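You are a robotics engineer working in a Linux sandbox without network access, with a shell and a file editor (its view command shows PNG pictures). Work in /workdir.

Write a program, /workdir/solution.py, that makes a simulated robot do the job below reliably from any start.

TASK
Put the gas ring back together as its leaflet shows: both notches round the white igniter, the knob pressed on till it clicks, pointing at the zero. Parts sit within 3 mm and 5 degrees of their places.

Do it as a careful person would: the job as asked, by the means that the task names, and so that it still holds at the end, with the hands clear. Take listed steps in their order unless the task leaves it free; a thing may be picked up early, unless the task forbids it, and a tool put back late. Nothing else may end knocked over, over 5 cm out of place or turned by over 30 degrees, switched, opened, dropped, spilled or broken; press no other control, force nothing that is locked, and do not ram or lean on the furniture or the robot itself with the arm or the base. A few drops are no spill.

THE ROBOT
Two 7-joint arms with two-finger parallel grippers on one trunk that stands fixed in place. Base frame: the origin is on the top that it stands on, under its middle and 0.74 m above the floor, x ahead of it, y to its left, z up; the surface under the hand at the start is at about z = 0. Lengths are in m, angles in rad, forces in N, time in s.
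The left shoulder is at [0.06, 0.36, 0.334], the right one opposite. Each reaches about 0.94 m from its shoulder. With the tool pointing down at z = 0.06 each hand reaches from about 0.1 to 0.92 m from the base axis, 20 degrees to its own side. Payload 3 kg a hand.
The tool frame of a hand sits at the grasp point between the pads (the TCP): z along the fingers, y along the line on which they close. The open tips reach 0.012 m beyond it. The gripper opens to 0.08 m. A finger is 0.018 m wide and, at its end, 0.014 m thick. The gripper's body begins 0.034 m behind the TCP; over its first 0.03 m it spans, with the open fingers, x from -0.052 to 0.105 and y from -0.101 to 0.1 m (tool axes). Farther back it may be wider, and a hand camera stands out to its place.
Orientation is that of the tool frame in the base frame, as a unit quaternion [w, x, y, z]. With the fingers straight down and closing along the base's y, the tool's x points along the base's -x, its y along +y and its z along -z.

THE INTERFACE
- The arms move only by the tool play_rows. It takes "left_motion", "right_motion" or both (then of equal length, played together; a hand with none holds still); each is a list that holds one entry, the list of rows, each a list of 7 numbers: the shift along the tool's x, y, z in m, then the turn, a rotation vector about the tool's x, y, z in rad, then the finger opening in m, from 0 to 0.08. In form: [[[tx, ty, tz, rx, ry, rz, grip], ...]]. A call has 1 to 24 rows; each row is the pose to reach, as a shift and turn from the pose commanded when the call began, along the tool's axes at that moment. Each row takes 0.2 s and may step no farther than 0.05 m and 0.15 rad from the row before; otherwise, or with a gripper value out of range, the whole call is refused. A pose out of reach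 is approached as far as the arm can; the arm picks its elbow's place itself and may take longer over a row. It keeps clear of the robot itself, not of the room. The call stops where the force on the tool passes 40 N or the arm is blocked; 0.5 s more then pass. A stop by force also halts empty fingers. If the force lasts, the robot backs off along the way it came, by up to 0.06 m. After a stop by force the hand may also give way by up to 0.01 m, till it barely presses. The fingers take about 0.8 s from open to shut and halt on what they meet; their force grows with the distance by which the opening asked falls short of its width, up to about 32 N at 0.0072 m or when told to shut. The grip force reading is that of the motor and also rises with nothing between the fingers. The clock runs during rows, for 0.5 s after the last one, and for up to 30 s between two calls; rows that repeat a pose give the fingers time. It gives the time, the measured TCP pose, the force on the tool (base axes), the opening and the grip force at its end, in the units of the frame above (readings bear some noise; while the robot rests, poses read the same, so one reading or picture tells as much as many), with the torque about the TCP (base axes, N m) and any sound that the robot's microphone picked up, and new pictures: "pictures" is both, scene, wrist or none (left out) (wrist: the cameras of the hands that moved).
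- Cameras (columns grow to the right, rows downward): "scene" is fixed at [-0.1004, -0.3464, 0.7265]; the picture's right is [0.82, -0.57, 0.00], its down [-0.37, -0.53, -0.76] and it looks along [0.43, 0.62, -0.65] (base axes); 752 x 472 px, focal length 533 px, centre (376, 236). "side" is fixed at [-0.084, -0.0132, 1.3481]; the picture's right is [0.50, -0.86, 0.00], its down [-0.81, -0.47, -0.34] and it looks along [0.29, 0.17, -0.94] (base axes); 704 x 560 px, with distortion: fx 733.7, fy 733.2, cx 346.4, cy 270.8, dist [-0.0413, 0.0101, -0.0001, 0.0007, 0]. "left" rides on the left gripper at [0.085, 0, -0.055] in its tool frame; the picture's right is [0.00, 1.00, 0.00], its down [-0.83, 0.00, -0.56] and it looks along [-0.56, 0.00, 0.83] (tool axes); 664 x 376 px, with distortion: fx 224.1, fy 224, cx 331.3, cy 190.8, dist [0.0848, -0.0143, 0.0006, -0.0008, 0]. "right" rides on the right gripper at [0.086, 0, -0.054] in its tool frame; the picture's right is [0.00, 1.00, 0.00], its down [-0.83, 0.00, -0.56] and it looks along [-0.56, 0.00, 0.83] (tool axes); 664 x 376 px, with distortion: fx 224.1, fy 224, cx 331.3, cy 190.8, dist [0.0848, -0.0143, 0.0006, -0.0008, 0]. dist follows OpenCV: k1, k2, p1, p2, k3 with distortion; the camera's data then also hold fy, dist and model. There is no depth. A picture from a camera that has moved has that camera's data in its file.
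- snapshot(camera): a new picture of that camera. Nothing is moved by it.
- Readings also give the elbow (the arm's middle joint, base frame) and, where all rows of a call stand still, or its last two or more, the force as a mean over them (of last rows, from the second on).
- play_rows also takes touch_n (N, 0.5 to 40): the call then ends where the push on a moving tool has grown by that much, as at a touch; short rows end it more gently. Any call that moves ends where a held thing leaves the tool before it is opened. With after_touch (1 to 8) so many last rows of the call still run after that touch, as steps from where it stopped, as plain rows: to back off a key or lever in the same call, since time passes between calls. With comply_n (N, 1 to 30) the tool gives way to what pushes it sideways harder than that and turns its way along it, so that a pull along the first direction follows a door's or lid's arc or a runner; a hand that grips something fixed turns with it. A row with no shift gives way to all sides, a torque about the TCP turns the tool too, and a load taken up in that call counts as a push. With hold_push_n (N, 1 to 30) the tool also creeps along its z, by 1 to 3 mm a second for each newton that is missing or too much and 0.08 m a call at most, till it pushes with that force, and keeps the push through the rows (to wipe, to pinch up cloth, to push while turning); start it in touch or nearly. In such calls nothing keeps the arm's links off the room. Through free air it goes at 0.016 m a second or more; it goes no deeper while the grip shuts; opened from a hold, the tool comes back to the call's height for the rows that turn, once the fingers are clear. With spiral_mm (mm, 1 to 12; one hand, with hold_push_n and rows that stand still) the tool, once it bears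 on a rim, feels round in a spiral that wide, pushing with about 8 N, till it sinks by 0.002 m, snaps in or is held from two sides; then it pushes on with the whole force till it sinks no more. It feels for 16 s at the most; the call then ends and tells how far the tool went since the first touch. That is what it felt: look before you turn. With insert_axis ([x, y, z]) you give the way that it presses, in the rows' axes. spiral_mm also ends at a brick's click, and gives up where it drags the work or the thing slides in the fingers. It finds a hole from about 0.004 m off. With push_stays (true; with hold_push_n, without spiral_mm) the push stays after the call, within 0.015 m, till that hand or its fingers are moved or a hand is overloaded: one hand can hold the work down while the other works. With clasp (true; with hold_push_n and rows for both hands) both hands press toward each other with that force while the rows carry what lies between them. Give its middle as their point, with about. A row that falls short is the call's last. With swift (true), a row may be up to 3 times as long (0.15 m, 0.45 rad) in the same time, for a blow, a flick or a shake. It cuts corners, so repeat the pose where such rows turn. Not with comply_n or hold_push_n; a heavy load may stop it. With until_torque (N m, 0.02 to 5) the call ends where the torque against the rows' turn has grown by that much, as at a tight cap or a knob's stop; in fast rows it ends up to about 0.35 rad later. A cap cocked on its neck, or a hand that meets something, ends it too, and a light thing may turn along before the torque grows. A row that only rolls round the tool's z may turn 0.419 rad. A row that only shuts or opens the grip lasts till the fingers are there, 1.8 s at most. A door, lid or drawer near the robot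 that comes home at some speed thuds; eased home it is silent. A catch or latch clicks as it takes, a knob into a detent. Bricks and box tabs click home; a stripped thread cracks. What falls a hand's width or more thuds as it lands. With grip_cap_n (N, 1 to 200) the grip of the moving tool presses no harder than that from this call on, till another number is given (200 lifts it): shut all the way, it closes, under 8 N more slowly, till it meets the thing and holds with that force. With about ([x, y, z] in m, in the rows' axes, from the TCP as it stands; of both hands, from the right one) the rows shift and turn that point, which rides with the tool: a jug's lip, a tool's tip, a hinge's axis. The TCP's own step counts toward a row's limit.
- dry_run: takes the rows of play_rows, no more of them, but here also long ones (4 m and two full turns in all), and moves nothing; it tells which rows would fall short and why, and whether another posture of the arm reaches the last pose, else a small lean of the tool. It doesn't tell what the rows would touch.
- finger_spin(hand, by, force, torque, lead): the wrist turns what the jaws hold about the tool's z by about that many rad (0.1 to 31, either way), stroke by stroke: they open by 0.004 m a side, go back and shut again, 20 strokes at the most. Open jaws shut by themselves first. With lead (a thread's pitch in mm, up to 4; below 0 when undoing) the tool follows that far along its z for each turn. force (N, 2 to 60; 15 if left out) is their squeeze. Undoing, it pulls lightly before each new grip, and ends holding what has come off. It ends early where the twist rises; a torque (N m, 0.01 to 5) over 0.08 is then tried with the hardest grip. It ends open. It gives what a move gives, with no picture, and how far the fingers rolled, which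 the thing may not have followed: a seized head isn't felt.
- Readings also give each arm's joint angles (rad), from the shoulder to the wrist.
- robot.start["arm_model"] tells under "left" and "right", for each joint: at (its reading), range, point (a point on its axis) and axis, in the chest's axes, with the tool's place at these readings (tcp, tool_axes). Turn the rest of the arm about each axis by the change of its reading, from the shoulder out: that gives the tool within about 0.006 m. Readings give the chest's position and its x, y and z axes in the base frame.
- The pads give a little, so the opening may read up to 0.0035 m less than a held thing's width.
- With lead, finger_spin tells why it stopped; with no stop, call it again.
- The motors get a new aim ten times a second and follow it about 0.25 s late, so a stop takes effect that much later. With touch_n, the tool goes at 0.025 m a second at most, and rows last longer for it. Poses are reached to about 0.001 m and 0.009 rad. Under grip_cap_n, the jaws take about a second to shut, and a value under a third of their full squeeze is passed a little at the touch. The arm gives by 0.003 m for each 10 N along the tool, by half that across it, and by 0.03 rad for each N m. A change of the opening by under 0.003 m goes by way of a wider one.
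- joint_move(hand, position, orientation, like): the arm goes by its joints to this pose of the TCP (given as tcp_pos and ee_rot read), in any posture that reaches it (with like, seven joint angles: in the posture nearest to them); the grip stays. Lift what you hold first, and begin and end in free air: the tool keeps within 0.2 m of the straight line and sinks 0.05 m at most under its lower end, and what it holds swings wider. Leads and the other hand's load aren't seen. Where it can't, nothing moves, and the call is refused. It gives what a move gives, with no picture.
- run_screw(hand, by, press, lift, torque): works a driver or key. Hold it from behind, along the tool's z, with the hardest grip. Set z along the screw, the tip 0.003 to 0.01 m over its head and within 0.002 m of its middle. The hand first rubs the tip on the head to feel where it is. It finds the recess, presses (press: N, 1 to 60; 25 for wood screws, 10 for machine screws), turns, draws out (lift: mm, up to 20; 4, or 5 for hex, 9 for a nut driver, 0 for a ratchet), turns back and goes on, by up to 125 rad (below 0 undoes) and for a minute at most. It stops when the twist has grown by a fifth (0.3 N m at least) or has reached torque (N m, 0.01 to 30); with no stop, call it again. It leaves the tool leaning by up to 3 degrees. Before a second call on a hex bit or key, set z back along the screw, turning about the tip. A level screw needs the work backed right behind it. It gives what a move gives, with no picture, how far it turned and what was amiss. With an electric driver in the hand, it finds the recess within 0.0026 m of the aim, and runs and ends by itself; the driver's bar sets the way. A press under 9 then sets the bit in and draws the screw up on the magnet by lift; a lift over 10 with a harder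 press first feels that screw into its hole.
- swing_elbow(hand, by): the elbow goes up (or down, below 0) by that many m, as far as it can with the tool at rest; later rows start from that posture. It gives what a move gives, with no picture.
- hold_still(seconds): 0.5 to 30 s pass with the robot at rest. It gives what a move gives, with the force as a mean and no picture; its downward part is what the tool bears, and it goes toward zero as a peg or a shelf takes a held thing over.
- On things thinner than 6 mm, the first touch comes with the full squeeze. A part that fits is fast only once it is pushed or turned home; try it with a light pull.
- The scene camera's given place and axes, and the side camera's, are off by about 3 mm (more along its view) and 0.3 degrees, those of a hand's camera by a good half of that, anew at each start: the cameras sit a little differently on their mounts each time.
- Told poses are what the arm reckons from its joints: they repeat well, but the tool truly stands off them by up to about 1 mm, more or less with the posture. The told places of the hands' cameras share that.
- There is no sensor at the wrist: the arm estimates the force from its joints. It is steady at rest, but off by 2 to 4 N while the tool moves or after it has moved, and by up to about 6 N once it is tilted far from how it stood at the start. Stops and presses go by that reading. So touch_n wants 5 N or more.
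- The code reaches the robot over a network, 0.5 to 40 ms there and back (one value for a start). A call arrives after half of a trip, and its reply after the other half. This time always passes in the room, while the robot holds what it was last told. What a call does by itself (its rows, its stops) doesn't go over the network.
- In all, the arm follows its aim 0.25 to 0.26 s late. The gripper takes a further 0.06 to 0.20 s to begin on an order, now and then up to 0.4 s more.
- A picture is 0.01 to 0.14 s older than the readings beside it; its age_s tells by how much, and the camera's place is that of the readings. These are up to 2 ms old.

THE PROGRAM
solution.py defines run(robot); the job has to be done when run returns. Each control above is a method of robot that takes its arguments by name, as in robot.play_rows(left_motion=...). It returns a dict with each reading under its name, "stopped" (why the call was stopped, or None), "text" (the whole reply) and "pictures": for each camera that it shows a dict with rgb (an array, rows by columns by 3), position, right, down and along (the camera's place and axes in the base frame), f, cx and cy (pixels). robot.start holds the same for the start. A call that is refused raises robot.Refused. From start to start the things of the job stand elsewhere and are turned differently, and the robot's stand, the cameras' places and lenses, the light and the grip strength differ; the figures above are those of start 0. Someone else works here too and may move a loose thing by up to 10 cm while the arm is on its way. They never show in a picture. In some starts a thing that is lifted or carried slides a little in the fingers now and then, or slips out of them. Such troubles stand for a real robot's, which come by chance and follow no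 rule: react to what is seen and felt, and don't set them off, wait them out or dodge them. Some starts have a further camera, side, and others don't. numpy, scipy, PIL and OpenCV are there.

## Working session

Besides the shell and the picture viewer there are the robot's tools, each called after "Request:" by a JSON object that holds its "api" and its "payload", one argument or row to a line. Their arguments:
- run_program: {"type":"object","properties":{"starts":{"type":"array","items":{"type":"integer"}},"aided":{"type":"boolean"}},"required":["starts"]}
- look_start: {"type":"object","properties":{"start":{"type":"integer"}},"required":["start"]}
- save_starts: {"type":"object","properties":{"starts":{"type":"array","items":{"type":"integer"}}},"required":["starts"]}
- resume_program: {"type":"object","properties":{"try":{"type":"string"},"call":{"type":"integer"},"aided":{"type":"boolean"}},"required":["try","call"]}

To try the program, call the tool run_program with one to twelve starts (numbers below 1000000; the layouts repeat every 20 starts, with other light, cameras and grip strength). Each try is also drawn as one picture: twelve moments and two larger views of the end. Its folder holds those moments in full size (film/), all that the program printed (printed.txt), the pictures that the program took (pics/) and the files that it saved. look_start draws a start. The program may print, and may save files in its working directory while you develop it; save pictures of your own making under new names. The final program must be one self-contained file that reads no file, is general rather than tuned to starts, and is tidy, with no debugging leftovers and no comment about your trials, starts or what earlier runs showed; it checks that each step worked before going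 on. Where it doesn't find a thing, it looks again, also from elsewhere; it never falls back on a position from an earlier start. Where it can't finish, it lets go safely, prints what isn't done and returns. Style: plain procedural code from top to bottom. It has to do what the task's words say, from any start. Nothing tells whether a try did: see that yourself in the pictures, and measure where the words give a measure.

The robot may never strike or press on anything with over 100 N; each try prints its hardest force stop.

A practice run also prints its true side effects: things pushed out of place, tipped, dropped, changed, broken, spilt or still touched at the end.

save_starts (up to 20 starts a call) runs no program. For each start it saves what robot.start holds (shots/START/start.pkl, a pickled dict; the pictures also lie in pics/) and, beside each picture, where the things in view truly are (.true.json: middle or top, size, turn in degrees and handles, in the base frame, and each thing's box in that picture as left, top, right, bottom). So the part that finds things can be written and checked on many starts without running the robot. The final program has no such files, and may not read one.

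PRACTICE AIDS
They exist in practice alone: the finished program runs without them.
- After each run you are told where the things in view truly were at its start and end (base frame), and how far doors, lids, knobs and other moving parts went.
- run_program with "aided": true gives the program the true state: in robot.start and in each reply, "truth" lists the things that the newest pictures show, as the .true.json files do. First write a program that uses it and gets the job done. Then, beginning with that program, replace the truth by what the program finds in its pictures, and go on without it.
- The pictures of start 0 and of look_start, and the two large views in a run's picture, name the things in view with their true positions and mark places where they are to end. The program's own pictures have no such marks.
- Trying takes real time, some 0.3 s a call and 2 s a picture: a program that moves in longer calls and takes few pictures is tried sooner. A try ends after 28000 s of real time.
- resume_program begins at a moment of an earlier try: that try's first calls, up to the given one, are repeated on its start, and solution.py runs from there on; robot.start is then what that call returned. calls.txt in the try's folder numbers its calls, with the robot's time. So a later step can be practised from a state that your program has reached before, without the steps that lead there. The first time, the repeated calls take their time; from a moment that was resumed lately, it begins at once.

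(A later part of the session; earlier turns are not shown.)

View /workdir/runs/043_start123/film.png

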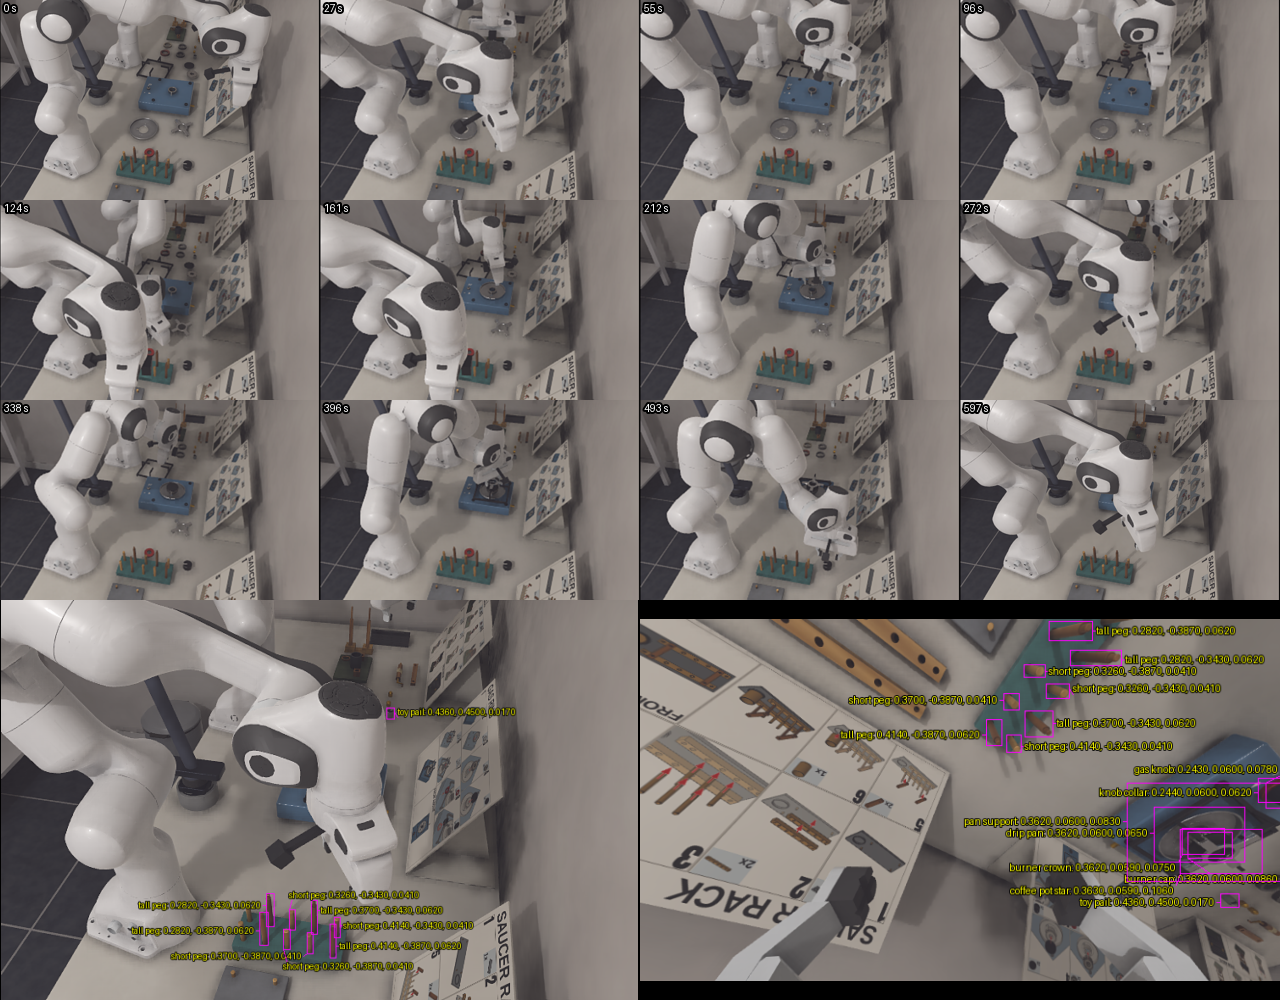

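```bash
cd /workdir && cmp solution.py runs/044_start139/solution.py && cmp solution.py runs/043_start120/solution.py && echo same && head -30 solution.py && grep -n -E "print\(|open\(|np\.load|imread" solution.py; cat runs/04[34]_*/printed.txt | sort | uniq -c; python - <<'E'
import glob,os,cv2,numpy as np
ims=[]
for s in range(130,140):
    f=max(glob.glob(f'/workdir/runs/044_start{s}/pics/*.png'),key=lambda f:int(os.path.basename(f).split('_')[0]))
    im=cv2.imread(f)[20:350,180:490].astype(float);im=np.uint8(np.clip(im*240/np.percentile(im,99),0,255))
    cv2.putText(im,str(s),(5,18),0,.6,(0,255,255),2);ims.append(im)
cv2.imwrite('/tmp/last.png',np.vstack([np.hstack(ims[:5]),np.hstack(ims[5:])]))
E
```

```text
same
"""Put a gas ring back together in the order that its leaflet shows.

The hand cameras survey the table and find every thing by fitting its shape to the edges in
their pictures. Each part is picked up, lined up by sight over its seat, lowered by touch and
looked at again once it is let go. Poses are 4 x 4 matrices in the base frame, in metres.
"""
import contextlib
import functools
import itertools

import cv2
import numpy as np
from numpy.linalg import inv, norm
from scipy.ndimage import maximum_filter1d
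from scipy.signal import fftconvolve
from scipy.spatial.transform import Rotation

MM = 0.001
DEG = np.pi / 180


# ---------------------------------------------------------------- geometry

def frame(x=0.0, y=0.0, z=0.0, yaw=0.0, pitch=0.0, roll=0.0):
    pose = np.eye(4)
    pose[:3, :3] = Rotation.from_euler('ZYX', [yaw, pitch, roll]).as_matrix()
    pose[:3, 3] = x, y, z
    return pose


870:            print(f'A part has slipped out of the {hand} hand.')
1073:def is_in_the_open(world, shape, pose):
1149:                   if is_in_the_open(world, shape, guess)]
1778:        print('The robot refused a move:', refusal)
1785:    print('Not fitted: ' + ', '.join(missing) if missing else 'The gas ring is back together.')
      3 A part has slipped out of the left hand.
      4 A part has slipped out of the right hand.
     20 The gas ring is back together.
```

View /tmp/last.png

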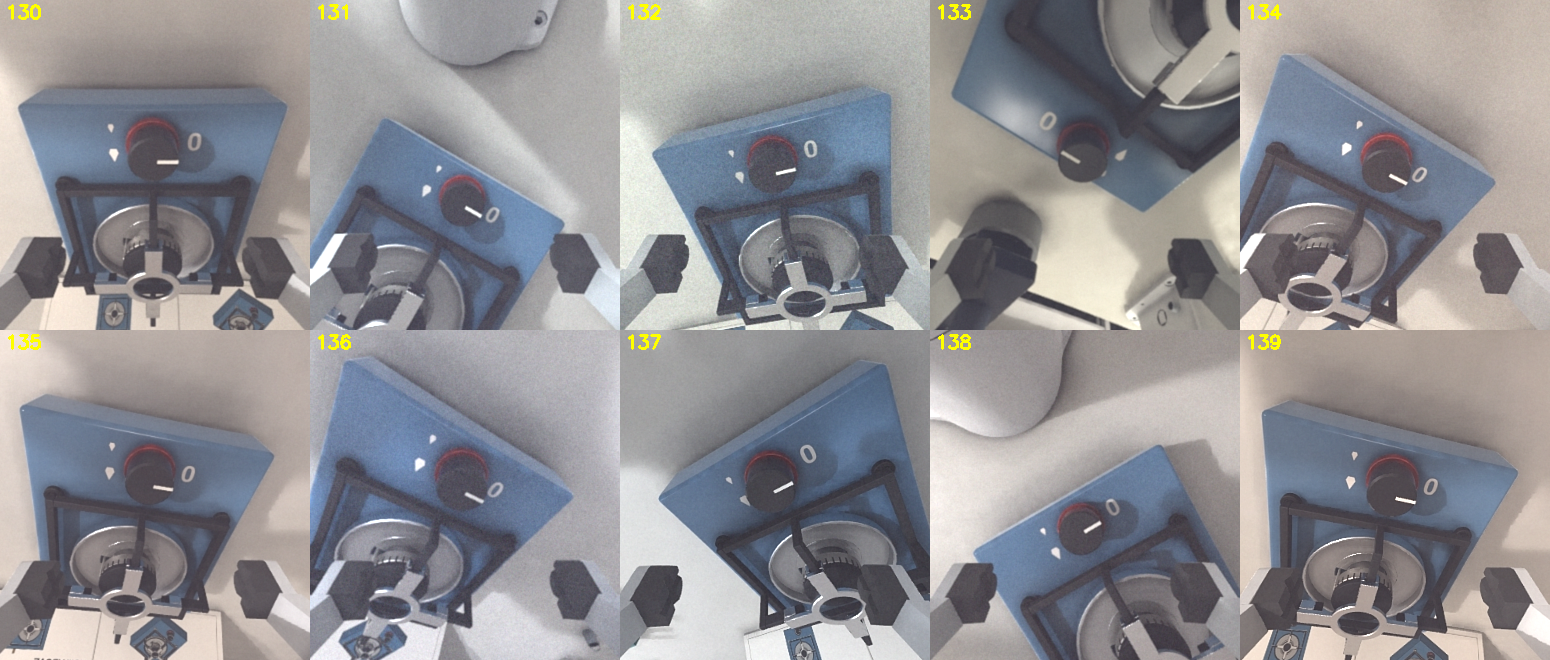

